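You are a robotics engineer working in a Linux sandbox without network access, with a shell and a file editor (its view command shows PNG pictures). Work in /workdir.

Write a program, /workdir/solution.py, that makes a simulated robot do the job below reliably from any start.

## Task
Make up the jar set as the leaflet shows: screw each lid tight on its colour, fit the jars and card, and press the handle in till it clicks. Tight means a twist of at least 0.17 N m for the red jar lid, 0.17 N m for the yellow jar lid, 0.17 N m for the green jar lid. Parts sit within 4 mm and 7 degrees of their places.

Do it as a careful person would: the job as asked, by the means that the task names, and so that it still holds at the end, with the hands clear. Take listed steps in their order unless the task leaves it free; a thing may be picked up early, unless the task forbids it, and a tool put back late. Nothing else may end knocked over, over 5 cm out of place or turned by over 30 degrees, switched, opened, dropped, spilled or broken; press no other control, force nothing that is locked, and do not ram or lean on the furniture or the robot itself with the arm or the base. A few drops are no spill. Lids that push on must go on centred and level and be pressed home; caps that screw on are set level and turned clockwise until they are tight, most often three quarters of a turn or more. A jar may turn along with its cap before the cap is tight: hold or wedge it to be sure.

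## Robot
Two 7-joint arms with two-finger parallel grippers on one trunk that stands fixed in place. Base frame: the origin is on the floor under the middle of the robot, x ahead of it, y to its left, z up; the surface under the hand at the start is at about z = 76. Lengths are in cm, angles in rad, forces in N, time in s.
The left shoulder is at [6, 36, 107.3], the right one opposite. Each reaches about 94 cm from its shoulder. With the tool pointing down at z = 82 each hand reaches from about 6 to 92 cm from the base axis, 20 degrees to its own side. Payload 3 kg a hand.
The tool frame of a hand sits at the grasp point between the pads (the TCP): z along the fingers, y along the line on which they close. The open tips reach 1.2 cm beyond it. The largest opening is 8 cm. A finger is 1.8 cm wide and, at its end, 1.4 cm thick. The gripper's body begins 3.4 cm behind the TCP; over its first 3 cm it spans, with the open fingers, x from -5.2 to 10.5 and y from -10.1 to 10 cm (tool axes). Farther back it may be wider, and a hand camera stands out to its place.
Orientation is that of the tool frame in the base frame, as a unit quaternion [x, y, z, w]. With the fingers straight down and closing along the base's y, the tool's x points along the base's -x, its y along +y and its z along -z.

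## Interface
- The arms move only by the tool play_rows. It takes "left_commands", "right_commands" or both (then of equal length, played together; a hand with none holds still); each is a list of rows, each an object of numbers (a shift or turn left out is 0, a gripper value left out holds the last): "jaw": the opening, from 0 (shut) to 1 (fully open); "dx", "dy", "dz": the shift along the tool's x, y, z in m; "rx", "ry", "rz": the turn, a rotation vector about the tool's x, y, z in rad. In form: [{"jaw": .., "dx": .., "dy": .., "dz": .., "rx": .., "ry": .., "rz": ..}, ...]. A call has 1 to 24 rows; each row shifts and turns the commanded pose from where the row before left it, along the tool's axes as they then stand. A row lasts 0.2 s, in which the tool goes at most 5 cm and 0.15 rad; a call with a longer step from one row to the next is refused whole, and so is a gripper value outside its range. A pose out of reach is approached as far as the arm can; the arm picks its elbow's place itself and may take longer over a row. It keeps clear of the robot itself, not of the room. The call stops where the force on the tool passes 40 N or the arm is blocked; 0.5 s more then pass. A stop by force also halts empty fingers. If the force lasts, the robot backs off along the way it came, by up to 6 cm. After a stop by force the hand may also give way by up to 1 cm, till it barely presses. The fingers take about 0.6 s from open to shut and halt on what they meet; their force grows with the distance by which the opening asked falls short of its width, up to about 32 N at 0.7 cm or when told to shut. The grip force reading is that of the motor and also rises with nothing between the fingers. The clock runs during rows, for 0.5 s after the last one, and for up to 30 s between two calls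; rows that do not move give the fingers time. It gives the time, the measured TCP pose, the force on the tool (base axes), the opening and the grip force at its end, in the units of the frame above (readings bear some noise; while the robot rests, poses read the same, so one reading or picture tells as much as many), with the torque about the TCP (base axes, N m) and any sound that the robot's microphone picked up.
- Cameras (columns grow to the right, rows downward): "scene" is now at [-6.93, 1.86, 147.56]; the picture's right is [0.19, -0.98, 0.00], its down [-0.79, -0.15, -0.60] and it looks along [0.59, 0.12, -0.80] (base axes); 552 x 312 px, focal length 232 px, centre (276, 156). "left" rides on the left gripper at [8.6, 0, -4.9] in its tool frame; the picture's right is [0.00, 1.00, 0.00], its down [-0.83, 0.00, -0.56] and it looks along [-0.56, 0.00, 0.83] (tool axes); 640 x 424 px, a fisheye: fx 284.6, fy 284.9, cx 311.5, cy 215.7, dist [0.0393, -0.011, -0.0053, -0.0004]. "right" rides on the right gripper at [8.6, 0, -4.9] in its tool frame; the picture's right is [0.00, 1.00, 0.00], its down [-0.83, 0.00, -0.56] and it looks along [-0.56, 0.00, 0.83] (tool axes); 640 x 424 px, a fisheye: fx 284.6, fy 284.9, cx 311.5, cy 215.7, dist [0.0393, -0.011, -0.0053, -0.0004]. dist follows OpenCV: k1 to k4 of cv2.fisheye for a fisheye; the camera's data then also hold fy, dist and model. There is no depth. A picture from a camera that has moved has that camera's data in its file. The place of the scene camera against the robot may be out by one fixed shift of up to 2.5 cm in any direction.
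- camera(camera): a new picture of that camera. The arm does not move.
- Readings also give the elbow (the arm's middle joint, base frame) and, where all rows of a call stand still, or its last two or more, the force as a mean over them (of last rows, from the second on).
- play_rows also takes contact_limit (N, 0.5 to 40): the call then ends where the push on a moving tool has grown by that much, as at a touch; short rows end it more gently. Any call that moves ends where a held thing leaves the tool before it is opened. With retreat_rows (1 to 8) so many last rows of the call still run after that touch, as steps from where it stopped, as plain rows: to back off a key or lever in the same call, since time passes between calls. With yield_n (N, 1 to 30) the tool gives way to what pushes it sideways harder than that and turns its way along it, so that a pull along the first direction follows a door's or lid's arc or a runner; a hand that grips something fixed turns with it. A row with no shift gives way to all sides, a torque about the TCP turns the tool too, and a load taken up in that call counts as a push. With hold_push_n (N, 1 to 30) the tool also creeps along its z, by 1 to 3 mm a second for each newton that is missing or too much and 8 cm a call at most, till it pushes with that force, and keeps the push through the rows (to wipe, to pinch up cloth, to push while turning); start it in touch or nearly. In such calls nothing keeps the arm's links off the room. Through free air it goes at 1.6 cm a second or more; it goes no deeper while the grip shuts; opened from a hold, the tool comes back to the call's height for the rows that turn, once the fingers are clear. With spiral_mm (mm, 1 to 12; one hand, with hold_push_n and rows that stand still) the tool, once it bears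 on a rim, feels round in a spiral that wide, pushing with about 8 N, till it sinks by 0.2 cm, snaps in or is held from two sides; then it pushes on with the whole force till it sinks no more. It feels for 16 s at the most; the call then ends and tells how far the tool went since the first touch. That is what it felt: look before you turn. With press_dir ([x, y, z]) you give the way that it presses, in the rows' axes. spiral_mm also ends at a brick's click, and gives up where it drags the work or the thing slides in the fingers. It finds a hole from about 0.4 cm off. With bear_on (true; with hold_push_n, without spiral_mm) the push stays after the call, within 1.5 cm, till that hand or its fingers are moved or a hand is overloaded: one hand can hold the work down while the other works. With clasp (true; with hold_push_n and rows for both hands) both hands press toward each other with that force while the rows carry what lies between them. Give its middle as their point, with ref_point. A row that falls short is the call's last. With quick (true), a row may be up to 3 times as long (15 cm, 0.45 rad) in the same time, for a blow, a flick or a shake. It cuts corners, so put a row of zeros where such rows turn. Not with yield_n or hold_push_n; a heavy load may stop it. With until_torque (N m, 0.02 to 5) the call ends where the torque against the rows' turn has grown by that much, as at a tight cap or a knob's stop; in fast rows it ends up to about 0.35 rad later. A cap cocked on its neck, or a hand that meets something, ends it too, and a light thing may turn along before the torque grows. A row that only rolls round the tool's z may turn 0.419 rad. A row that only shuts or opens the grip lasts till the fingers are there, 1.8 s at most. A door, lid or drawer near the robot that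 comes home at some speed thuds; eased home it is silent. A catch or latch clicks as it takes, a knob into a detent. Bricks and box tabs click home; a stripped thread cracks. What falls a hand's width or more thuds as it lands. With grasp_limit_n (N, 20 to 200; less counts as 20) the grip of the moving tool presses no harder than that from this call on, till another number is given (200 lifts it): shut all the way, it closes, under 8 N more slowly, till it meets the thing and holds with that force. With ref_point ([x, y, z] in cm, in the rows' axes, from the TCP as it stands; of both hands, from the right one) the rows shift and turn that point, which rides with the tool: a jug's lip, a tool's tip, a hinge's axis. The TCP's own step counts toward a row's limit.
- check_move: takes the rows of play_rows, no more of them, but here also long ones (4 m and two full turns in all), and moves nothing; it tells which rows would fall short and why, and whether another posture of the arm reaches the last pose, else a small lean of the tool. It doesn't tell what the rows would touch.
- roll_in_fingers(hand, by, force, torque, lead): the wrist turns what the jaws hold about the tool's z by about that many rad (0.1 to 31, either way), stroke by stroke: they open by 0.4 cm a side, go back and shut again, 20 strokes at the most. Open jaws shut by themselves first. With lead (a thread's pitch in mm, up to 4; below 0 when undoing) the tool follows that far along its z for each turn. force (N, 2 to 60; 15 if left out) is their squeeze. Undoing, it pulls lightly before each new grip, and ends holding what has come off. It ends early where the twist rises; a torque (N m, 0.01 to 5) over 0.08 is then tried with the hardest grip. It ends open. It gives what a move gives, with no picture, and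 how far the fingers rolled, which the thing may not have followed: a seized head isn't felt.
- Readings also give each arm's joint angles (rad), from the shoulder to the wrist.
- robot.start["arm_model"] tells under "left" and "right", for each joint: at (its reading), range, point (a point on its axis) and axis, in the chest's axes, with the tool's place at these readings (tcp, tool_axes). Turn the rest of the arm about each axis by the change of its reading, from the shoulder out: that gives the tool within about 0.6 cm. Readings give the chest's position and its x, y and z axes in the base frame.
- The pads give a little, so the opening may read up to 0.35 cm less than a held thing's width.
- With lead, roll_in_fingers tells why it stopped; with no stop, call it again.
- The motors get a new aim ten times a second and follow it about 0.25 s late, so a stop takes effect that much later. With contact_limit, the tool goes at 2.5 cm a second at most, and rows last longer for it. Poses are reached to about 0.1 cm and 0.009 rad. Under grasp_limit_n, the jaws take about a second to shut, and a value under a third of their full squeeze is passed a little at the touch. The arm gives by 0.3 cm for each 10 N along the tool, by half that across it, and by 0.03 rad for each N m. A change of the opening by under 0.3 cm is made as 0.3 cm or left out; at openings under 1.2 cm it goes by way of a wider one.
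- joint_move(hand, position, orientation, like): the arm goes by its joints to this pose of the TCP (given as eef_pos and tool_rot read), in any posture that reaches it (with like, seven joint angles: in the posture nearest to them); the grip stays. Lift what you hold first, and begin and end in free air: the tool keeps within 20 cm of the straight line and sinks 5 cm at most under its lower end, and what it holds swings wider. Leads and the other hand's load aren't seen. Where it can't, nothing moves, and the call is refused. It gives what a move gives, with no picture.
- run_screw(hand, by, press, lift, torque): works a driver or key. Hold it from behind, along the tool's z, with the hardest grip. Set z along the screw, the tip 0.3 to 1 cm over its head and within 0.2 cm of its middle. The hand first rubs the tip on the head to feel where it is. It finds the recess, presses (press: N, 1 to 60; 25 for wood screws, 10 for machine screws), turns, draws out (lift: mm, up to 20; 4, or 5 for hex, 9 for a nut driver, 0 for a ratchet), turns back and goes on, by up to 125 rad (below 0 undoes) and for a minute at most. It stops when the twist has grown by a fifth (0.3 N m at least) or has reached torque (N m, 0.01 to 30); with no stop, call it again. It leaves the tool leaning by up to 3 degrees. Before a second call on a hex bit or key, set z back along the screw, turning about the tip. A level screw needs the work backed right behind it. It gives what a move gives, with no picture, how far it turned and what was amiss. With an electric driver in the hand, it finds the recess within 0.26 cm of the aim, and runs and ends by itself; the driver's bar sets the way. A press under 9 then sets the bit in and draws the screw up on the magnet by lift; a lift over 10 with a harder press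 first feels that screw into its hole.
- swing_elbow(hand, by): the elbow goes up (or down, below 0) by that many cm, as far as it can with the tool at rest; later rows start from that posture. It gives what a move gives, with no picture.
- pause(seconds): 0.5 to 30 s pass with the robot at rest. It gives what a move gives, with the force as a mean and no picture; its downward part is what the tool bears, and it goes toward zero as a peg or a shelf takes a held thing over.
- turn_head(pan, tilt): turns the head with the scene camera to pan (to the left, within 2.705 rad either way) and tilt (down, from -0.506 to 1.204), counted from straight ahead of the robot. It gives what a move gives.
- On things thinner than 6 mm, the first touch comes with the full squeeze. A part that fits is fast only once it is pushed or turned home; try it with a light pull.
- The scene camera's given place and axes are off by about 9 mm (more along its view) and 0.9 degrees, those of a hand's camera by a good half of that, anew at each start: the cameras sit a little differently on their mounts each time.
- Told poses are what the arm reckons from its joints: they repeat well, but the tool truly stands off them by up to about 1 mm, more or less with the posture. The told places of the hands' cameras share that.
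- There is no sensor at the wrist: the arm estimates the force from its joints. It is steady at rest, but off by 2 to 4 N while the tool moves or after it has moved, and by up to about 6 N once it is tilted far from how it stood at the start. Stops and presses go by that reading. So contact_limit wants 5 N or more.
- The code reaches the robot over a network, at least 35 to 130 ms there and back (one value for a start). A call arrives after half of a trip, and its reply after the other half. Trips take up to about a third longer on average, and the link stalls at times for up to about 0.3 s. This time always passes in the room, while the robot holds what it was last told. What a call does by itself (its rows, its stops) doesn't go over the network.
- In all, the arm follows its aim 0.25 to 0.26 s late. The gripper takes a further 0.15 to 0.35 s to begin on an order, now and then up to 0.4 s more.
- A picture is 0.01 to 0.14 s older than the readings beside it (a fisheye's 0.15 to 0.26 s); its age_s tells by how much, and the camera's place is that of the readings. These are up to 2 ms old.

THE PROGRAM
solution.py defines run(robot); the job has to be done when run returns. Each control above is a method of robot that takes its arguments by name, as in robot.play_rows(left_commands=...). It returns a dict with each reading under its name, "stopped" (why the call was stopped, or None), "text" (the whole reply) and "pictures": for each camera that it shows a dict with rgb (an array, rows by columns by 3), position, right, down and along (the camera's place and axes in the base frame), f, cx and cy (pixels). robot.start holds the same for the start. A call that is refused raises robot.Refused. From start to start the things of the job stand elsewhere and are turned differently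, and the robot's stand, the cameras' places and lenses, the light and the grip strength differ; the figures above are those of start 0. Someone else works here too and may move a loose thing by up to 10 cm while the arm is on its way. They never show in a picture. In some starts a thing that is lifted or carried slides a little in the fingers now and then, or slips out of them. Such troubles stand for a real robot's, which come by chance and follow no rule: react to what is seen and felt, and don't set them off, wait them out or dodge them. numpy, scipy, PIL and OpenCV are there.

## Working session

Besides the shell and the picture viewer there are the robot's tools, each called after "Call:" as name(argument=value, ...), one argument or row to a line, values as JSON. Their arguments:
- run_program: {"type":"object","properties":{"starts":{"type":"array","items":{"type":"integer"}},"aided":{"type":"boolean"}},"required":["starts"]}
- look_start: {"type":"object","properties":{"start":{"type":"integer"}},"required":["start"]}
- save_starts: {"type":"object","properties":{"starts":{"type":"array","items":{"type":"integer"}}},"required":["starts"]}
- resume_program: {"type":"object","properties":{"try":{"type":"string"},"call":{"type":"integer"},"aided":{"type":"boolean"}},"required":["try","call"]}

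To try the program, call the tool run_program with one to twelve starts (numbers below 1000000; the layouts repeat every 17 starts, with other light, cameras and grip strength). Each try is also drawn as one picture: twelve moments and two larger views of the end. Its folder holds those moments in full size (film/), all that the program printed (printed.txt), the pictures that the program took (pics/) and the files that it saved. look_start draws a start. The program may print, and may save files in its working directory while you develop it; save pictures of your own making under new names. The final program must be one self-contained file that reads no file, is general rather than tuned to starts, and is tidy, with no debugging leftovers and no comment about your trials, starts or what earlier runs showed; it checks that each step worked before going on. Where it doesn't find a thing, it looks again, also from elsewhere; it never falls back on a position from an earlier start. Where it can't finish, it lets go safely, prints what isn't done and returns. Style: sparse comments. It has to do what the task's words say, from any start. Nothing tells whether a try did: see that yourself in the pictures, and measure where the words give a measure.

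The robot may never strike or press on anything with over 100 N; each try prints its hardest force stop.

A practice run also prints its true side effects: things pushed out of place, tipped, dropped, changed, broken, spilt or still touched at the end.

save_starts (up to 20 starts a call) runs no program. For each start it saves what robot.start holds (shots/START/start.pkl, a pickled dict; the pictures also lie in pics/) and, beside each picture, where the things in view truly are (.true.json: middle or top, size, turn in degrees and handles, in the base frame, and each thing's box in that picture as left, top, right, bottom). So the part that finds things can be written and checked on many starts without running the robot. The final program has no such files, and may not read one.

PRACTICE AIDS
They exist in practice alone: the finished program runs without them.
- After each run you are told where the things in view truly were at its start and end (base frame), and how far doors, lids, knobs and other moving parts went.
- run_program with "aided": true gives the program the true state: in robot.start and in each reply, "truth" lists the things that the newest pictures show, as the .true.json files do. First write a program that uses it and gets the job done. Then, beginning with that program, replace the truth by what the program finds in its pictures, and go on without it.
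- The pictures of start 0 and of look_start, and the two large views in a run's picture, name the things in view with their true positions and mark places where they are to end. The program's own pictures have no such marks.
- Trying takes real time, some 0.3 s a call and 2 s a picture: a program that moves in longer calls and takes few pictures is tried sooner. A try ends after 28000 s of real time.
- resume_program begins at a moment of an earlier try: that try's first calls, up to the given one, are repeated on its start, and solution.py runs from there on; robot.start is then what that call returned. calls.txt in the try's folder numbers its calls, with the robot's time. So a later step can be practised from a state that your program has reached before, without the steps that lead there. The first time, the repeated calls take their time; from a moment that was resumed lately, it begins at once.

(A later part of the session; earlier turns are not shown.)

```bash
cd /workdir; cat src/f_cell.py
```

```text
# ---------------------------------------------------------------- the work cell

SURVEY = {'left': ((-4, 12, 102, 75), (-6, 20, 104, 0), (-4, 32, 101, -85), (-3, 24, 97, -160)),
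          'right': ((-4, -4, 102, -60), (-6, -10, 104, 0), (-4, -20, 101, 90), (-3, -10, 97, 165))}
HOPS = [shift(*hop) for hop in ((0, 0), (0, 0.15), (0, -0.15), (0.17, 0), (-0.17, 0),
                                (0.18, 0.18), (-0.18, -0.18), (0.18, -0.18), (-0.18, 0.18))]


class Cell:
    """What is known of the table, and the looking and moving that every step needs.

    where holds the pose of each thing that has been found; riders, in the carrier's frame, those that are fitted.
    """

    def __init__(self, robot):
        self.link = Link(robot)
        self.arms = [Arm(self.link, name) for name in ('left', 'right')]
        self.board = rough_board([View(picture, camera_pose(picture)) for picture in robot.start['pictures'].values()])
        self.where, self.riders, self.calibrated = {}, {}, False

    def things(self, *but):
        but = (*but, *self.riders) if 'carrier' in but else but
        return sum((PARTS[name].shape.bulk.at(pose) for name, pose in self.where.items() if name not in but), Solid())

    def obstacles(self, *but):
        return self.things(*but) + BACKDROP.at(self.board)

    def shape(self, name):
        if name == 'carrier' and self.riders:
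            return CARRIER.bearing([(PARTS[rider].shape, inside) for rider, inside in self.riders.items()])
        return PARTS[name].shape

    def note(self, name, pose):
        self.where[name] = pose
        if name in self.riders:
            self.riders[name] = inv(self.where['carrier']) @ pose
        elif name == 'carrier':
            self.where.update({rider: pose @ inside for rider, inside in self.riders.items()})

    def seat(self, name):
        return self.where['carrier'] @ PARTS[name].seat

    def seated(self, name, pose, rise=0.3):
        off = inv(self.seat(name)) @ pose
        return np.abs(off[:2, 3]).max() < 0.35 and -0.3 < off[2, 3] < rise and tilt_of(off) < 7

    # ------------------------------------------------------------ moving

    def move(self, arm, *goals, **options):
        stopped = arm.go(*goals, **options)
        if arm.load:
            self.note(arm.load, arm.pose @ arm.held)
            if arm.width < 0.4 * arm.grip.width or 'left the tool' in (stopped or ''):
                lost, arm.load = arm.load, None
                raise Trouble('it slipped from the fingers', lost)
        return stopped

    def route(self, arm, start, goal, load):
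        """The way over everything from one pose to another."""
        if apart(start, goal) < 1.5 and np.linalg.norm(rotvec(inv(start) @ goal)) < 0.1:
            return [goal]
        body, others = hand(OPEN) + load, self.obstacles(arm.load) + CLUTTER.at(self.board)
        for height in np.arange(min(start[2, 3], goal[2, 3], 107), 108):
            ends = [shift(z=max(height - pose[2, 3], 0)) @ pose for pose in (start, goal)]
            if body.gap(ends + arm.line(*ends, 2.5, 0.2), others).min() > 1.5:
                break
        return [*ends, goal]

    def travel(self, arm, goal, opening=None):
        for other in self.arms:
            if other is not arm and goal is not arm.home:
                self.park(other)
        load = PARTS[arm.load].shape.bulk.at(arm.held) if arm.load else Solid()
        for _ in range(2):
            stopped = self.move(arm, *self.route(arm, arm.aim, goal, load), opening=opening)
            arm.rest()
            if stopped:
                raise Trouble(f'the {arm.name} arm was stopped on its way')
            if apart(arm.pose, goal) < 0.5 and np.linalg.norm(rotvec(inv(arm.pose) @ goal)) < 0.04:
                return
        raise Trouble(f'the {arm.name} arm does not get there')

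    def park(self, arm):
        if apart(arm.pose, arm.home) > 2:
            self.travel(arm, arm.home)

    # ------------------------------------------------------------ looking

    def look_from(self, arm, pose):
        self.travel(arm, arm.within_reach(pose))
        return arm.look(self.board)

    def look_round(self, arm, point, headings, height):
        """Pictures of a point from the given headings, past the load if there is one."""
        poses = [arm.within_reach(flat(*point[:2], height, heading) @ shift(-4, 9 if arm.load else 0) @ DOWN)
                 for heading in headings]
        poses.sort(key=lambda pose: abs(arm.twist(pose) - arm.twist(arm.aim)))
        return [self.look_from(arm, pose) for pose in poses]

    def survey(self):
        """Look over the whole board and find what is missing."""
        groups = [[self.look_from(arm, flat(*self.board[:2, 3] + (x, y), z, yaw) @ DOWN) for x, y, z, yaw in SURVEY[arm.name]]
                  for arm in self.arms]
        views = sum(groups, [])
        if not self.calibrated:
            for group in groups:
                seat_by_pads(group)
            self.board = fit(BOARD, rough_board(views), views, reach=1.2, turn=2).pose
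            self.calibrate(groups)
            self.calibrated = all([self.find(name, views) for name in ('carrier', 'holder')])
            self.calibrate(groups)
            self.where.clear()
        for name in PARTS:
            if name not in self.where:
                self.find(name, views)
        check(self, 'found', *self.where)  #D

    def calibrate(self, groups):
        views = sum(groups, [])
        level = [(PARTS[name].shape, pose) for name, pose in self.where.items() if tilt_of(pose) < 1]
        for arm, seat in zip(self.arms, calibrate(groups, [(BOARD, self.board), *level])):
            arm.seat = seat
        self.board = fit(BOARD, self.board, views, reach=0.4, turn=1).pose
        for view in views:
            view.balance(self.board)

    def find(self, name, views, near=None):
        """Look for a thing anywhere in the views, or near a pose."""
        part, stand = PARTS[name], STANDS.get(name)
        if stand:
            if not (self.find(stand, views, near) if near is not None else stand in self.where):
                return False
            poses = self.where[stand] @ shift(z=GROOVE_FLOOR) @ attitudes(360, 180)
            return self.confirm(name, views, start=poses[likeness(part.shape, poses, views).argmax()])
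        spots = moved(self.board, grid(np.arange(-22, 16), np.arange(-44, 55), (0,)))
        spots[:, 2] = ground(self.board, spots)
        if near is not None:
            spots = spots[np.linalg.norm(spots[:, :2] - near[:2, 3], axis=1) < 16]
        if name in WOODEN:
            wood = self.things(name, *(other for other in PARTS if other not in WOODEN))
            spots = spots[~Solid(wood.frames, wood.halves + (1, 1, 5)).holds(spots)]
        seen = find(self.shape(name), views, spots, part.attitudes, self.things(name))
        if seen:
            self.note(name, seen.pose)
        return bool(seen)

    def confirm(self, name, views, free=PLANAR, start=None):
        """Refit a thing near its known place; tells whether it is there, or None if the views don't show."""
        shape, others = self.shape(name), self.things(name)
        start = self.where[name] if start is None else start
        seen, wide = (fit(shape, start, views, free, *scope, others) for scope in ((0.12, 0.6), (0.6, 6)))
        if wide.count > 1.1 * seen.count + 1 and (name not in self.riders or self.seated(name, wide.pose)):
            seen = wide
        seen.looks = likeness(shape, seen.pose[None], views, others)[0]
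        check(self, 'confirm', name, seen=seen, start=start)  #D
        if seen.sure():
            self.note(name, seen.pose)
            return True
        return None if seen.visible < 12 else False

    def search(self, name):
        """Find a thing again that is not where it was."""
        near = self.where.get(name)
        if near is not None:
            arm = min(self.arms, key=lambda arm: (not arm.load, np.linalg.norm(near[:3, 3] - arm.shoulder)))
            height = 106 if 'handle' in (name, arm.load) else 99
            views = self.look_round(arm, near[:3, 3], arm.easy_heading(near) + np.array([-110, 0, 110]), height)
            if self.find(name, views, near) or self.find_fitted(name, views):
                check(self, 'refound', name)  #D
                return
            if arm.load:
                raise Trouble(f'the {name} is not in sight')
            del self.where[name]
        self.survey()
        if name not in self.where:
            raise Trouble(f'the {name} is not to be seen')

    def find_fitted(self, name, views):
        """Look for a part in its seat, or not quite down in it."""
        if PARTS[name].seat is None or 'carrier' not in self.where:
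            return False
        return any(self.confirm(name, views, LEANING, shift(z=rise) @ self.seat(name)) for rise in (0, 0.6))

    def check_load(self, arm, view):
        """See how the load sits in the fingers; it may have slid down or tipped in them."""
        if arm.grip.free is None:
            return
        shape, before = PARTS[arm.load].shape, view.tool @ arm.held
        starts = np.array([shift(z=-drop) @ before for drop in np.arange(0, 3.8, 0.25)])
        fits = [fit(shape, start, [view], arm.grip.free, 0.5, 4, axes=view.tool)
                for start in (before, starts[likeness(shape, starts, [view]).argmax()])]
        seen = fits[fits[1].count > 1.1 * fits[0].count + 1]
        check(self, 'load', arm.load, seen=seen, start=before)  #D
        if seen.count >= 8 and seen.share > 0.5:
            ways = moved(seen.pose, shape.edges[:, 0]) - moved(before, shape.edges[:, 0])
            drop = ways.mean(0) * (0, 0, 1)
            if np.abs(ways - drop).max() > 0.2:
                arm.held = inv(view.tool) @ seen.pose
            elif abs(drop[2]) > 0.15:
                arm.held = inv(view.tool) @ shift(*drop) @ before
            self.note(arm.load, arm.pose @ arm.held)

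    # ------------------------------------------------------------ taking and putting

    def cramp(self, poses, opening, others):
        """How tight the room is for a hand at the poses; infinite where it doesn't fit."""
        body, each = hand(opening), poses.reshape(-1, 4, 4)
        gap = body.gap(each, others)
        fits = (gap > 0.15) & (body.gap(each, FLOORS.at(self.board)) > 0.15) & (tilt_of(each @ DOWN) < 62)
        return np.where(fits, 5 * ramp(-gap, -2, 0) ** 2, np.inf).reshape(poses.shape[:-2])

    def ways(self, name, courses, but=()):
        """The ways to take a thing and put it through one of the courses of poses, best first.

        Their costs count from the easiest way of taking it at all.
        """
        part, found, least = PARTS[name], [], np.inf
        starts = self.where[name] @ part.turns
        around, ahead = self.obstacles(name), self.obstacles(name, *but)
        for grip in part.grips:
            takes = (starts @ grip.pose)[:, None] @ np.array([np.eye(4), shift(z=-part.standoff)])
            puts = courses @ grip.pose
            rooms = self.cramp(takes, grip.opening, around).max(1), self.cramp(puts, grip.width + 0.8, ahead).max(1)
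            for arm in self.arms:
                taking = rooms[0] + arm.strain(takes).max(1) + grip.cost
                least = min(least, taking.min())
                cost = taking[:, None] + rooms[1] + arm.strain(puts).max(1) + (apart(arm.pose, arm.home) < 2) * 0.3
                cost += np.abs(arm.twist(takes[:, :1]) - arm.twist(puts[:, 0])) / 200
                found += [(cost[i, j], arm, grip, starts[i], j) for i, j in np.argwhere(np.isfinite(cost))]
        return sorted(((cost - least, *way) for cost, *way in found), key=lambda way: way[0])

    def take(self, name, courses, but=()):
        """Pick up a thing so that it can go through one of the courses; gives the arm and the course's number."""
        part = PARTS[name]
        for cost, arm, grip, start, number in self.ways(name, courses, but)[:6]:
            above = start @ grip.pose @ shift(z=-part.standoff)
            self.park(next(other for other in self.arms if other is not arm))
            if arm.can_pass([above, start @ grip.pose, above, *courses[number] @ grip.pose]):
                break
            print('   cannot pass', arm.name, cost)  #D
        else:
            raise Trouble(f'no way to take the {name} to its place')
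        print('   way', name, arm.name, '%.1f' % cost, 'grip', part.grips.index(grip), 'twist %.0f %.0f' % (arm.twist(above), arm.twist(courses[number][0] @ grip.pose)))  #D
        self.where[name], views = start, []
        if name in STANDS:
            side = min(yaw_of(start) + np.array([-90, 90]), key=lambda heading: abs(wrap(heading - arm.easy_heading(start))))
            views = self.look_round(arm, moved(flat(*start[:3, 3], side), (-5, 0, 0)), [side], above[2, 3] + 4)
        self.grasp(arm, name, grip, inv(grip.pose), views)
        return arm, number

    def grasp(self, arm, name, grip, held, views=()):
        """Come down on a thing, checking that it is still there, and shut the fingers on it."""
        back = shift(z=-PARTS[name].standoff)
        self.travel(arm, self.where[name] @ inv(held) @ back, grip.opening)
        if not self.confirm(name, [*views, arm.look(self.board)]):
            raise Trouble(f'the {name} is not where it was seen', name)
        tool = self.where[name] @ inv(held)
        self.move(arm, tool @ back, tool @ shift(z=-4), step=2)
        if self.move(arm, tool, step=1, contact_limit=9):
            raise Trouble('the fingers met something', name)
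        self.shut(arm, name, grip.width)
        arm.load, arm.grip = name, grip
        arm.held = shift(*(inv(arm.pose) @ tool)[:3, 3] * (1, 0, 1)) @ held

    def shut(self, arm, name, width):
        arm.jaws(0)
        if not 0.5 * width < arm.width or abs(arm.width - width) > 0.4:
            raise Trouble(f'the fingers closed to {arm.width} cm', name)

    def release(self, arm, gap, rise):
        arm.load = None
        arm.jaws(arm.width + gap)
        self.move(arm, arm.aim @ shift(z=-rise), step=1.5)
        arm.rest()

    def lower(self, arm, place, beyond=0.5, limit=7):
        """Bring the load down to its place; gives the height above it at which it was stopped."""
        self.move(arm, place @ shift(z=-beyond) @ inv(arm.held), step=0.3, contact_limit=limit)
        return (inv(place) @ arm.pose @ arm.held)[2, 3]

    def feel_in(self, arm, place, lift, slack, hops=HOPS):
        """Lower the load into an opening, trying a little to the side each time it lands on the rim."""
        for hop in hops:
            self.move(arm, place @ hop @ shift(z=lift) @ inv(arm.held), step=1)
            arm.rest()
            short = self.lower(arm, place @ hop)
            print('   short %.2f' % short, hop[:2, 3], self.link.heard)  #D
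            if short > slack and arm.grip.free:
                self.check_load(arm, arm.look(self.board))
                short = (inv(place) @ self.where[arm.load])[2, 3]
            if short < slack:
                return True
            self.move(arm, shift(*max(lift - short, 0.5) * place[:3, 2]) @ arm.aim, step=1)
        return False

    def free_places(self, name):
        """Level places on the board with room round them, nearest first."""
        spots = moved(self.board, grid(np.arange(-10, 8.1, 3), np.arange(-24, 33, 3), (0,)))
        places = np.array([shift(*spot) for spot in spots])
        room = PARTS[name].shape.bulk.gap(places, self.obstacles(name))
        return places[np.argsort(apart(places, self.where[name]) + 10 * np.maximum(5 - room, 0))[:8]]

    def set_down(self, arm, place):
        name = arm.load
        self.travel(arm, shift(z=2.5) @ place @ inv(arm.held))
        self.check_load(arm, arm.look(self.board))
        if not self.feel_in(arm, place, 2.5, 0.8):
            self.lower(arm, place)
        self.release(arm, 1.2, 5)
        self.where[name] = place

    def stow(self, arm):
        """Put the load down safely: in its stand, or on a free place of the board."""
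        name, stand = arm.load, STANDS.get(arm.load)
        places = (self.where[stand] @ shift(z=GROOVE_FLOOR))[None] if stand else self.free_places(name)
        places = (places[:, None] @ attitudes(360, 180 if stand else 30)).reshape(-1, 4, 4)
        tools = places @ inv(arm.held)
        cost = arm.strain(tools) + self.cramp(tools, arm.grip.width + 1.2, self.obstacles(name)) + apart(tools, arm.pose) / 10
        self.set_down(arm, places[cost.argmin()])
```

```bash
cd /workdir; cat src/g_job.py dev/dbg.py dev/rec.py
```

```text
# ---------------------------------------------------------------- the job

PRESS, FIRM_TWIST = 0.7, 0.5


class Job(Cell):
    """The steps of the leaflet."""

    def courses(self, name, carrier):
        """The poses that a part goes through at the carrier, for each way round that it may go in."""
        part = PARTS[name]
        if name == 'card':
            steps = [shift(z=0.7) @ spin('x', 10) @ shift(z=z) for z in (1.5, -0.7, 8)]
            return carrier @ part.seat @ np.array([steps])
        if name.endswith('lid'):
            steps = [shift(z=2.2) @ spin('z', 45), *(spin('z', angle) for angle in (45, 22, 0, -22, -45))]
            return carrier @ part.seat @ attitudes(360, 180)[:, None] @ np.array(steps)
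        return carrier @ part.seat @ part.turns[:, None] @ np.array([shift(z=3.2), np.eye(4)])

    def spared(self, name):
        """Lids and card go in closer to the set than its rough outline allows."""
        return ['carrier'] if name == 'card' or name.endswith('lid') else []

    def suits(self, name, carrier, most):
        """Whether the carrier would stand firm there, with the part in reach of its seat."""
        feet = moved(inv(self.board) @ carrier, grid((-PITCH, PITCH), (0,), (0,)))
        if tilt_of(carrier) > 3 or (np.abs(feet[:, :2]) > BOARD_HALF - 2).any():
            return False
        before = self.where['carrier']
        self.note('carrier', carrier)
        ways = self.ways(name, self.courses(name, carrier), self.spared(name))
        self.note('carrier', before)
        return bool(ways) and ways[0][0] < most

    def slides(self):
        """The free ways along which the carrier can be slid to a place on the board, shortest first."""
        now, others = self.where['carrier'], self.obstacles('carrier')
        level = flat(*now[:2, 3], BOARD_TOP, yaw_of(now))
        steps = grid(np.arange(-18, 19, 3), np.arange(-36, 37, 4), np.radians(np.arange(-150, 151, 25)))
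        for step in steps[np.argsort(np.linalg.norm(steps * (1, 1, 12), axis=1))]:
            slide = about(level, np.zeros(3), np.linspace(0, 1, 13)[:, None] * np.insert(step, 2, (0, 0, 0)))
            corners = moved(inv(self.board) @ slide[-1], grid((-10, 10), (-5, 5), (0,)))
            if (np.abs(corners[:, :2]) < BOARD_HALF).all():
                room = CARRIER.bulk.gap(slide, others)
                if room[-1] > 2 and room.min() > min(room[0], 1) - 0.01:
                    yield slide[::3]

    def bring_carrier(self, name):
        """Slide the carrier to the nearest place that suits the part, if it doesn't stand at one."""
        for most in (4.5, 9):
            if self.suits(name, self.where['carrier'], most):
                return
            for slide in self.slides():
                if self.suits(name, slide[-1], most - 1.5) and self.drag(slide):
                    return
        raise Trouble(f'no place for the carrier suits the {name}')

    def drag(self, slide):
        """Move the carrier through the poses, by a wall of its own or by a jar in it."""
        now, others = self.where['carrier'], self.obstacles('carrier')
        jars = [jar for jar in ('yellow jar', 'red jar') if jar in self.riders]
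        grips = [Grip(moved(self.riders[jars[0]], (0, 0, 5)), 5.05, 7.0, heading) for heading in (0, 180)] if jars else WALL_GRIPS
        options = [((arm.strain(tools) + self.cramp(tools, grip.opening, others)).max(), arm, grip)
                   for grip in grips for tools in [np.array([now, *slide]) @ grip.pose] for arm in self.arms]
        cost, arm, grip = min(options, key=lambda option: option[0])
        if cost > 6:
            return False
        print('   drag', jars, arm.name, slide[-1][:2, 3] - now[:2, 3], yaw_of(slide[-1]) - yaw_of(now))  #D
        self.grasp(arm, 'carrier', grip, inv(grip.pose))
        self.move(arm, *(shift(z=0 if jars else 0.6) @ slide @ inv(arm.held)), step=1, turn=0.06)
        if not jars:
            self.lower(arm, slide[-1])
        self.release(arm, 1.6, 7)
        self.note('carrier', slide[-1])
        self.inspect(arm, arm.pose)
        return True

    def inspect(self, arm, tool):
        """Look at the set from beside the tool's pose, where hand and load hide little of it."""
        carrier = self.where['carrier']
        turn = spin('z', wrap(yaw_of(carrier) - yaw_of(tool @ DOWN), 180))
        lifted = shift(*tool[:2, 3], max(tool[2, 3] + 7, 94)) @ turn @ shift(*-tool[:3, 3]) @ tool
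        poses = np.array([arm.within_reach(shift(*aside * carrier[:3, 1]) @ lifted) for aside in (-9, 9)])
        cost = np.minimum(arm.strain(poses), 9) + self.cramp(poses, OPEN, self.obstacles(arm.load))
        cost += apart(poses, arm.pose) / 9 - np.abs((inv(carrier) @ poses)[:, 1, 3])
        view = self.look_from(arm, poses[cost.argmin()])
        if self.confirm('carrier', [view]):
            for rider in self.riders:
                self.confirm(rider, [view])
        else:
            self.search('carrier')
        return view

    def fetch(self, name):
        """Bring a part above its seat; gives the arm and the part's course in the carrier's frame."""
        arm = next((arm for arm in self.arms if arm.load == name), None)
        if arm:
            tools = self.courses(name, self.where['carrier']) @ inv(arm.held)
            others = self.obstacles(name, *self.spared(name))
            cost = (arm.strain(tools) + self.cramp(tools, arm.grip.width + 0.8, others)).max(1)
            number = cost.argmin()
            if cost[number] > 12:
                self.stow(arm)
                arm = None
        if not arm:
            if name.endswith('jar') and tilt_of(self.where[name]) > 45:
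                self.stand_up(name)
            self.bring_carrier(name)
            arm, number = self.take(name, self.courses(name, self.where['carrier']), self.spared(name))
        course = self.courses(name, np.eye(4))[number]
        self.check_load(arm, self.inspect(arm, self.where['carrier'] @ course[0] @ inv(arm.held)))
        self.travel(arm, self.where['carrier'] @ course[0] @ inv(arm.held))
        view = arm.look(self.board)
        self.check_load(arm, view)
        if self.confirm('carrier', [view]) is False:
            raise Trouble('the carrier is not where it was seen')
        return arm, course

    def stand_up(self, name):
        places = (self.free_places(name)[:, None] @ attitudes(360, 30)).reshape(-1, 1, 4, 4)
        arm, number = self.take(name, places)
        self.set_down(arm, places[number, 0])

    def in_seat(self, name, rise=0.3):
        return all(arm.load != name for arm in self.arms) and self.seated(name, self.where[name], rise)

    def verify(self, arm, name, pose):
        """Make sure that a part which was let go at this pose sits in its seat."""
        self.where[name] = pose
        if not self.confirm(name, [self.inspect(arm, shift(z=-5) @ arm.pose)], LEANING if name == 'card' else STANDING):
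            self.search(name)
        if not self.in_seat(name):
            raise Trouble('it does not sit in its place')

    def fit_jar(self, name):
        if self.in_seat(name):
            return
        arm, course = self.fetch(name)
        seat = self.where['carrier'] @ course[1]
        if not self.feel_in(arm, seat, 3.2, 0.5, HOPS[:5]):
            raise Trouble('it does not go into its pocket')
        self.release(arm, 1.6, 5)
        self.verify(arm, name, seat)

    def screw_lid(self, name):
        jar = name.replace('lid', 'jar')
        if self.in_seat(name, 0.8):
            arm, number = self.take(name, self.courses(name, self.where['carrier']), self.spared(name))
            heading = yaw_of(self.courses(name, self.where['carrier'])[number, 0])
        else:
            arm, course = self.fetch(name)
            heading = yaw_of(self.where['carrier'] @ course[0])
            if not self.feel_in(arm, flat(*moved(self.where[jar], (0, 0, LID_ON)), heading), 1.2, 0.35):
                raise Trouble('it does not sit down on the neck')
        arm.load, neck = None, self.where[jar][2, 3]
        axis = (arm.pose @ arm.held)[:2, 3]
        for total in range(0, 1080, 90):
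            self.where[name] = flat(*axis, neck + max(LID_ON - THREAD * total / 360, LID_TIGHT), heading)
            if total or abs(wrap(yaw_of(arm.pose @ arm.held) - heading)) > 10:
                arm.jaws(6)
                arm.rest()
                self.move(arm, self.where[name] @ arm.grip.pose)
                self.shut(arm, name, arm.grip.width)
            if self.stroke(arm, name, shift(*axis)):
                self.release(arm, 1.1, 6)
                return self.verify(arm, name, flat(*axis, neck + LID_TIGHT))
        raise Trouble('it does not get tight', name)

    def stroke(self, arm, name, axis):
        """Turn a gripped lid by up to a quarter; tells whether it is tight.

        The press holds the carrier still, so that the twist can rise well clear of the reading's noise.
        """
        start, firm = arm.aim, 0

        def tool(angle, press):
            return axis @ flat(0, 0, -press - THREAD * angle / 360, -angle) @ inv(axis) @ start
        angle = 0
        self.move(arm, tool(0, PRESS), step=0.25)
        while angle < 88 + 6 * firm and firm < 2:
            angle += 4 if firm else 15 if arm.torque < 0.2 else 8
            if self.move(arm, tool(angle, PRESS), turn=0.09):
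                raise Trouble('the hand met something', name)
            firm = firm + 1 if arm.torque > FIRM_TWIST - 0.1 * firm else 0
            screwlog(self, arm, name, angle)  #D
        if firm > 1: overturn(self, arm, name, tool, angle)  #D
        self.move(arm, tool(angle - 2 * (firm > 1), 0), step=0.25)
        return firm > 1

    def fit_card(self, name):
        if self.in_seat(name):
            return
        arm, course = self.fetch(name)
        seat = self.where['carrier'] @ course[1]
        if not self.feel_in(arm, seat, 2.2, 0.85, HOPS[:1]):
            # The camera has the card edge-on, so the slot's rim has to tell how far it has slid.
            rim = seat @ shift(0, -0.4, 1.25)
            self.move(arm, rim @ shift(z=1.2) @ inv(arm.held), step=1)
            slid = self.lower(arm, rim)
            print('   slid %.2f' % slid)  #D
            arm.held = arm.held @ shift(z=-np.clip(slid, -0.2, 1.2))
            self.move(arm, rim @ shift(z=1) @ inv(arm.held), step=1)
            if not self.feel_in(arm, seat, 2.2, 0.85):
                raise Trouble('it does not go into its slot')
        self.release(arm, 0.6, 7)
        self.verify(arm, name, self.seat(name))

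    def fit_handle(self, name):
        self.link.heard = ''
        if self.in_seat(name, 1.0):
            arm, _ = self.take(name, self.where[name][None, None])
        else:
            arm, course = self.fetch(name)
            if not self.feel_in(arm, self.where['carrier'] @ course[1], 3.2, 0.9):
                raise Trouble('it does not go into its sockets')
        seat = self.where[name] @ shift(z=self.seat(name)[2, 3] - self.where[name][2, 3])
        for force in (15, 25, 36):
            short = self.lower(arm, seat, 2.0, force)
            print('   pressed', force, '%.2f' % short, self.link.heard)  #D
            if 'snap' in self.link.heard:
                break
        self.release(arm, 2, 4)
        self.verify(arm, name, seat)

    def persist(self, step, name):
        for attempt in range(8):
            try:
                for needed in ('carrier', name):
                    if needed not in self.where:
                        self.search(needed)
                step(name)
                self.riders[name] = inv(self.where['carrier']) @ self.where[name]
                return True
            except Trouble as trouble:
                print(f'{name}: {trouble}')
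                self.recover(name, attempt, trouble.lost)
        return False

    def recover(self, name, attempt, lost):
        try:
            for arm in self.arms:
                if arm.load == 'carrier':
                    arm.load, lost = None, 'carrier'
                if not arm.load and arm.pose[2, 3] < 93:
                    arm.rest()
                    self.release(arm, max(1, 3 - arm.width), 5)
                elif arm.load and attempt % (4 if name in STANDS else 2) == 1 + 2 * (name in STANDS):
                    self.stow(arm)
            if lost:
                self.search(lost)
        except Trouble as trouble:
            print(f'{name}: {trouble}')

    def work(self):
        self.survey()
        steps = [(self.fit_jar, f'{colour} jar') for colour in COLOURS]
        steps += [(self.screw_lid, f'{colour} lid') for colour in COLOURS]
        for step, name in steps + [(self.fit_card, 'card'), (self.fit_handle, 'handle')]:
            if not self.persist(step, name):
                print(f'Not done: the {name} and what follows it.')
                break
        for arm in self.arms:
            try:
                if arm.load:
                    self.stow(arm)
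                self.park(arm)
            except Trouble as trouble:
                print(f'The {arm.name} hand is not clear: {trouble}')


def run(robot):
    Job(robot).work()


OVERTURN = True
np.set_printoptions(precision=2, suppress=True, linewidth=200)
NAMES = {'carrier': 'wooden jar carrier', 'card': 'whale card', 'handle': 'carrying handle', 'block': 'slotted block', 'holder': 'handle holder',
         **{c + ' jar': c + ' sweet jar' for c in COLOURS}, **{c + ' lid': c + ' jar lid' for c in COLOURS}}
LOG = open('debug.txt', 'w')
_print = print
def print(*a):
    s = ' '.join(map(str, a)); LOG.write('[%d] %s\n' % (len(REC.log) - 1, s)); LOG.flush()
    if not s.startswith(' '): _print('[%d]' % (len(REC.log) - 1), s)
def error(name, pose):
    e = error_(name, pose)
    return e if e is None else '(%.2f %.2f %.2f %.1f %.1f)' % tuple(e)
def error_(name, pose):
    t = REC.truth.get(NAMES[name])
    if not t: return None
    mid = {'carrier': (0, -0.91, 1.5), 'card': (0, 0, 2.3), 'handle': (0, 0, 6.4), 'block': (0, 0, .85), 'holder': (0, 0, 1.05)}.get(name, (0, 0, 3.65) if 'jar' in name else (0, 0, .8))
    per = 90 if 'jar' in name else 360 if name in ('carrier', 'card') else 180
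    return np.r_[moved(pose, np.array(mid, float)) - t['centre'], 0 if 'lid' in name else wrap(yaw_of(pose) - t['yaw'], per), tilt_of(pose) - t['tilt']]
def check(job, tag, *names, seen=None, start=None):
    for n in names:
        was = job.where[n] if start is None else start
        REC.log[-1][2].setdefault('notes', []).append((tag, n, was.copy(), seen and seen.pose, {k: v.copy() for k, v in job.where.items()}, job.board, [a.seat for a in job.arms], dict(job.riders)))
        print('  ', tag, n, 'was', error(n, was), *(('fit', error(n, seen.pose), 'sh %.2f n %d lk %.2f' % (seen.share, seen.count, seen.looks)) if seen else ()))
def screwlog(job, arm, name, angle):
    r = job.link.reading
    print('   screw %.0f z %.2f F %.0f T %.2f' % (angle, arm.pose[2, 3], r[arm.name + '_contact_force'][2], arm.torque), job.link.heard)
def overturn(job, arm, name, tool, angle):
    if not OVERTURN: return
    for a in (0, 6, 12, 18):
        job.move(arm, tool(angle + a, PRESS), turn=0.09); screwlog(job, arm, name, angle + a); arm.look(job.board)
        t = [REC.truth.get(NAMES[n], {}) for n in (name, name.replace('lid', 'jar'), 'carrier')]; print('   over', [x.get('yaw') for x in t], t[0].get('centre'))
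    job.move(arm, tool(angle + 18, 0), step=0.25); arm.jaws(6)

import pickle as _pk
class Recorder:
    def __init__(s, robot):
        s._r = robot; s.Refused = robot.Refused; s.start = robot.start; s.log = [('start', {}, s.slim(robot.start))]; s.truth = {}
        s.note(robot.start)
    def note(s, o):
        for t in o.get('truth') or []: s.truth[t['name']] = t
    def slim(s, o):
        o = dict(o); o['pictures'] = {c: {k: v for k, v in p.items() if k != 'rgb'} for c, p in o.get('pictures', {}).items()}
        return o
    def __getattr__(s, name):
        f = getattr(s._r, name)
        def call(**kw):
            try: o = f(**kw)
            except s.Refused as e:
                s.log.append((name, kw, {'refused': str(e), 'pictures': {}})); raise
            s.log.append((name, kw, s.slim(o))); s.note(o)
            return o
        return call
_run = run
REC = None
def run(robot):
    global REC
    REC = Recorder(robot)
    try: _run(REC)
    finally: _pk.dump(REC.log, open('log.pkl', 'wb'))
```

```bash
cd /workdir; ls; ls runs* 2>/dev/null | tail -30; cat dev/data.py dev/show.py dev/calls.py
```

```text
__pycache__
build.sh
dev
pics
runs
shots
solution.py
src
src_022
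start0
tmp
011_start0
012_start0
013_start0
014_start0
015_start1
015_start14
015_start5
016_start0
016_start10
016_start11
016_start12
016_start13
016_start2
016_start3
016_start4
016_start6
016_start7
016_start8
016_start9
017_start0
018_start0
019_start0
020_start12
021_start7
022_start0
022_start1
022_start14
022_start5
023_start0
023_start5
import sys, glob, os, pickle, json, numpy as np, cv2
def load(run):
    """list of (name, kwargs, reply) with pictures filled in"""
    d = run if os.path.isdir(run) else '/workdir/runs/' + run
    log = pickle.load(open(d + '/log.pkl', 'rb'))
    files = sorted((f for f in glob.glob(d + '/pics/*.png') if not os.path.basename(f).startswith('000_')), key=lambda f: int(os.path.basename(f).split('_')[0]))
    k = 0
    for name, kw, o in log:
        for c, p in o['pictures'].items():
            if name == 'start': f = d + f'/pics/000_{c}.png'
            else: f = files[k]; k += 1; assert c in f, (f, c)
            p['file'] = f
    return log
def pic(p):
    p = dict(p); p['rgb'] = cv2.imread(p['file'])[..., ::-1].copy(); return p
def surveys():
    return sorted(glob.glob('/workdir/runs/01[56]_start*'), key=lambda s: int(s.split('start')[1]))
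def truths(log):
    T = {}
    for _, _, o in log:
        for t in o.get('truth') or []: T[t['name']] = t
    return T
"""show.py run cols scale call...  : pictures taken at these calls, with the fits noted there"""
import sys,glob; sys.path.insert(0,'/workdir/dev')
from vis import *
for f in ('d_arm','e_parts'): exec(compile(open(f'/workdir/src/{f}.py').read(), f, 'exec'))
def rundir(r): return glob.glob('/workdir/runs/'+r+'*')[0] if not os.path.isdir(r) else r
def view_at(log,i):
    n,kw,o=log[i]; c=kw['camera']; last=[l[2] for l in log[:i] if 'left_eef_pos' in l[2]][-1]
    notes=o.get('notes') or [x for l in log[:i] for x in l[2].get('notes',[])][-1:] or [x for l in log for x in l[2].get('notes',[])][:1]
    seat=notes[0][6][c=='right']; t=tool(last,c)
    v=View(pic(o['pictures'][c]),t@inv(tool(log[0][2],c))@told(log[0][2]['pictures'][c]),seat,t,last[c+'_grip_width']).balance(notes[0][5])
    v.cam=c; v.file=o['pictures'][c]['file']; v.notes=o.get('notes',[]); v.truth={t['name']:t for t in o.get('truth') or []}; v.reading=last
    return v
if __name__=='__main__':
    log=load(rundir(sys.argv[1])); cols=int(sys.argv[2]); sc=float(sys.argv[3]); I=[]
    for i in map(int,sys.argv[4:]):
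        while log[i][0]!='camera': i-=1
        v=view_at(log,i); im=np.ascontiguousarray(draw(v,[(PARTS[n[1]].shape,n[3] if n[3] is not None else n[2]) for n in v.notes],sc))
        cv2.putText(im,str(i),(5,18),0,.6,(255,255,0),2); I.append(im)
    save([I[k:k+cols] for k in range(0,len(I),cols)])
import sys; sys.path.insert(0,'/workdir/dev')
from data import *
log=load(glob.glob('/workdir/runs/'+sys.argv[1]+'*')[0])
for i in range(int(sys.argv[2]),min(int(sys.argv[3])+1,len(log))):
    n,kw,o=log[i]; h=[k for k in kw if k.endswith('commands')]; h=h[0].split('_')[0] if h else ''
    if n=='play_rows': print(i,h,len(kw[h+'_commands']),{k:v for k,v in kw.items() if 'comm' not in k},'t',o['time_s'],o[h+'_eef_pos'],'F',o[h+'_contact_force'],'w',o[h+'_grip_width'],(o['stopped'] or '')[:90],*[l for l in o['text'].split('\n') if l.startswith('heard')])
    elif n=='check_move': print(i,n,o['text'][:300])
    else: print(i,n,kw)
```

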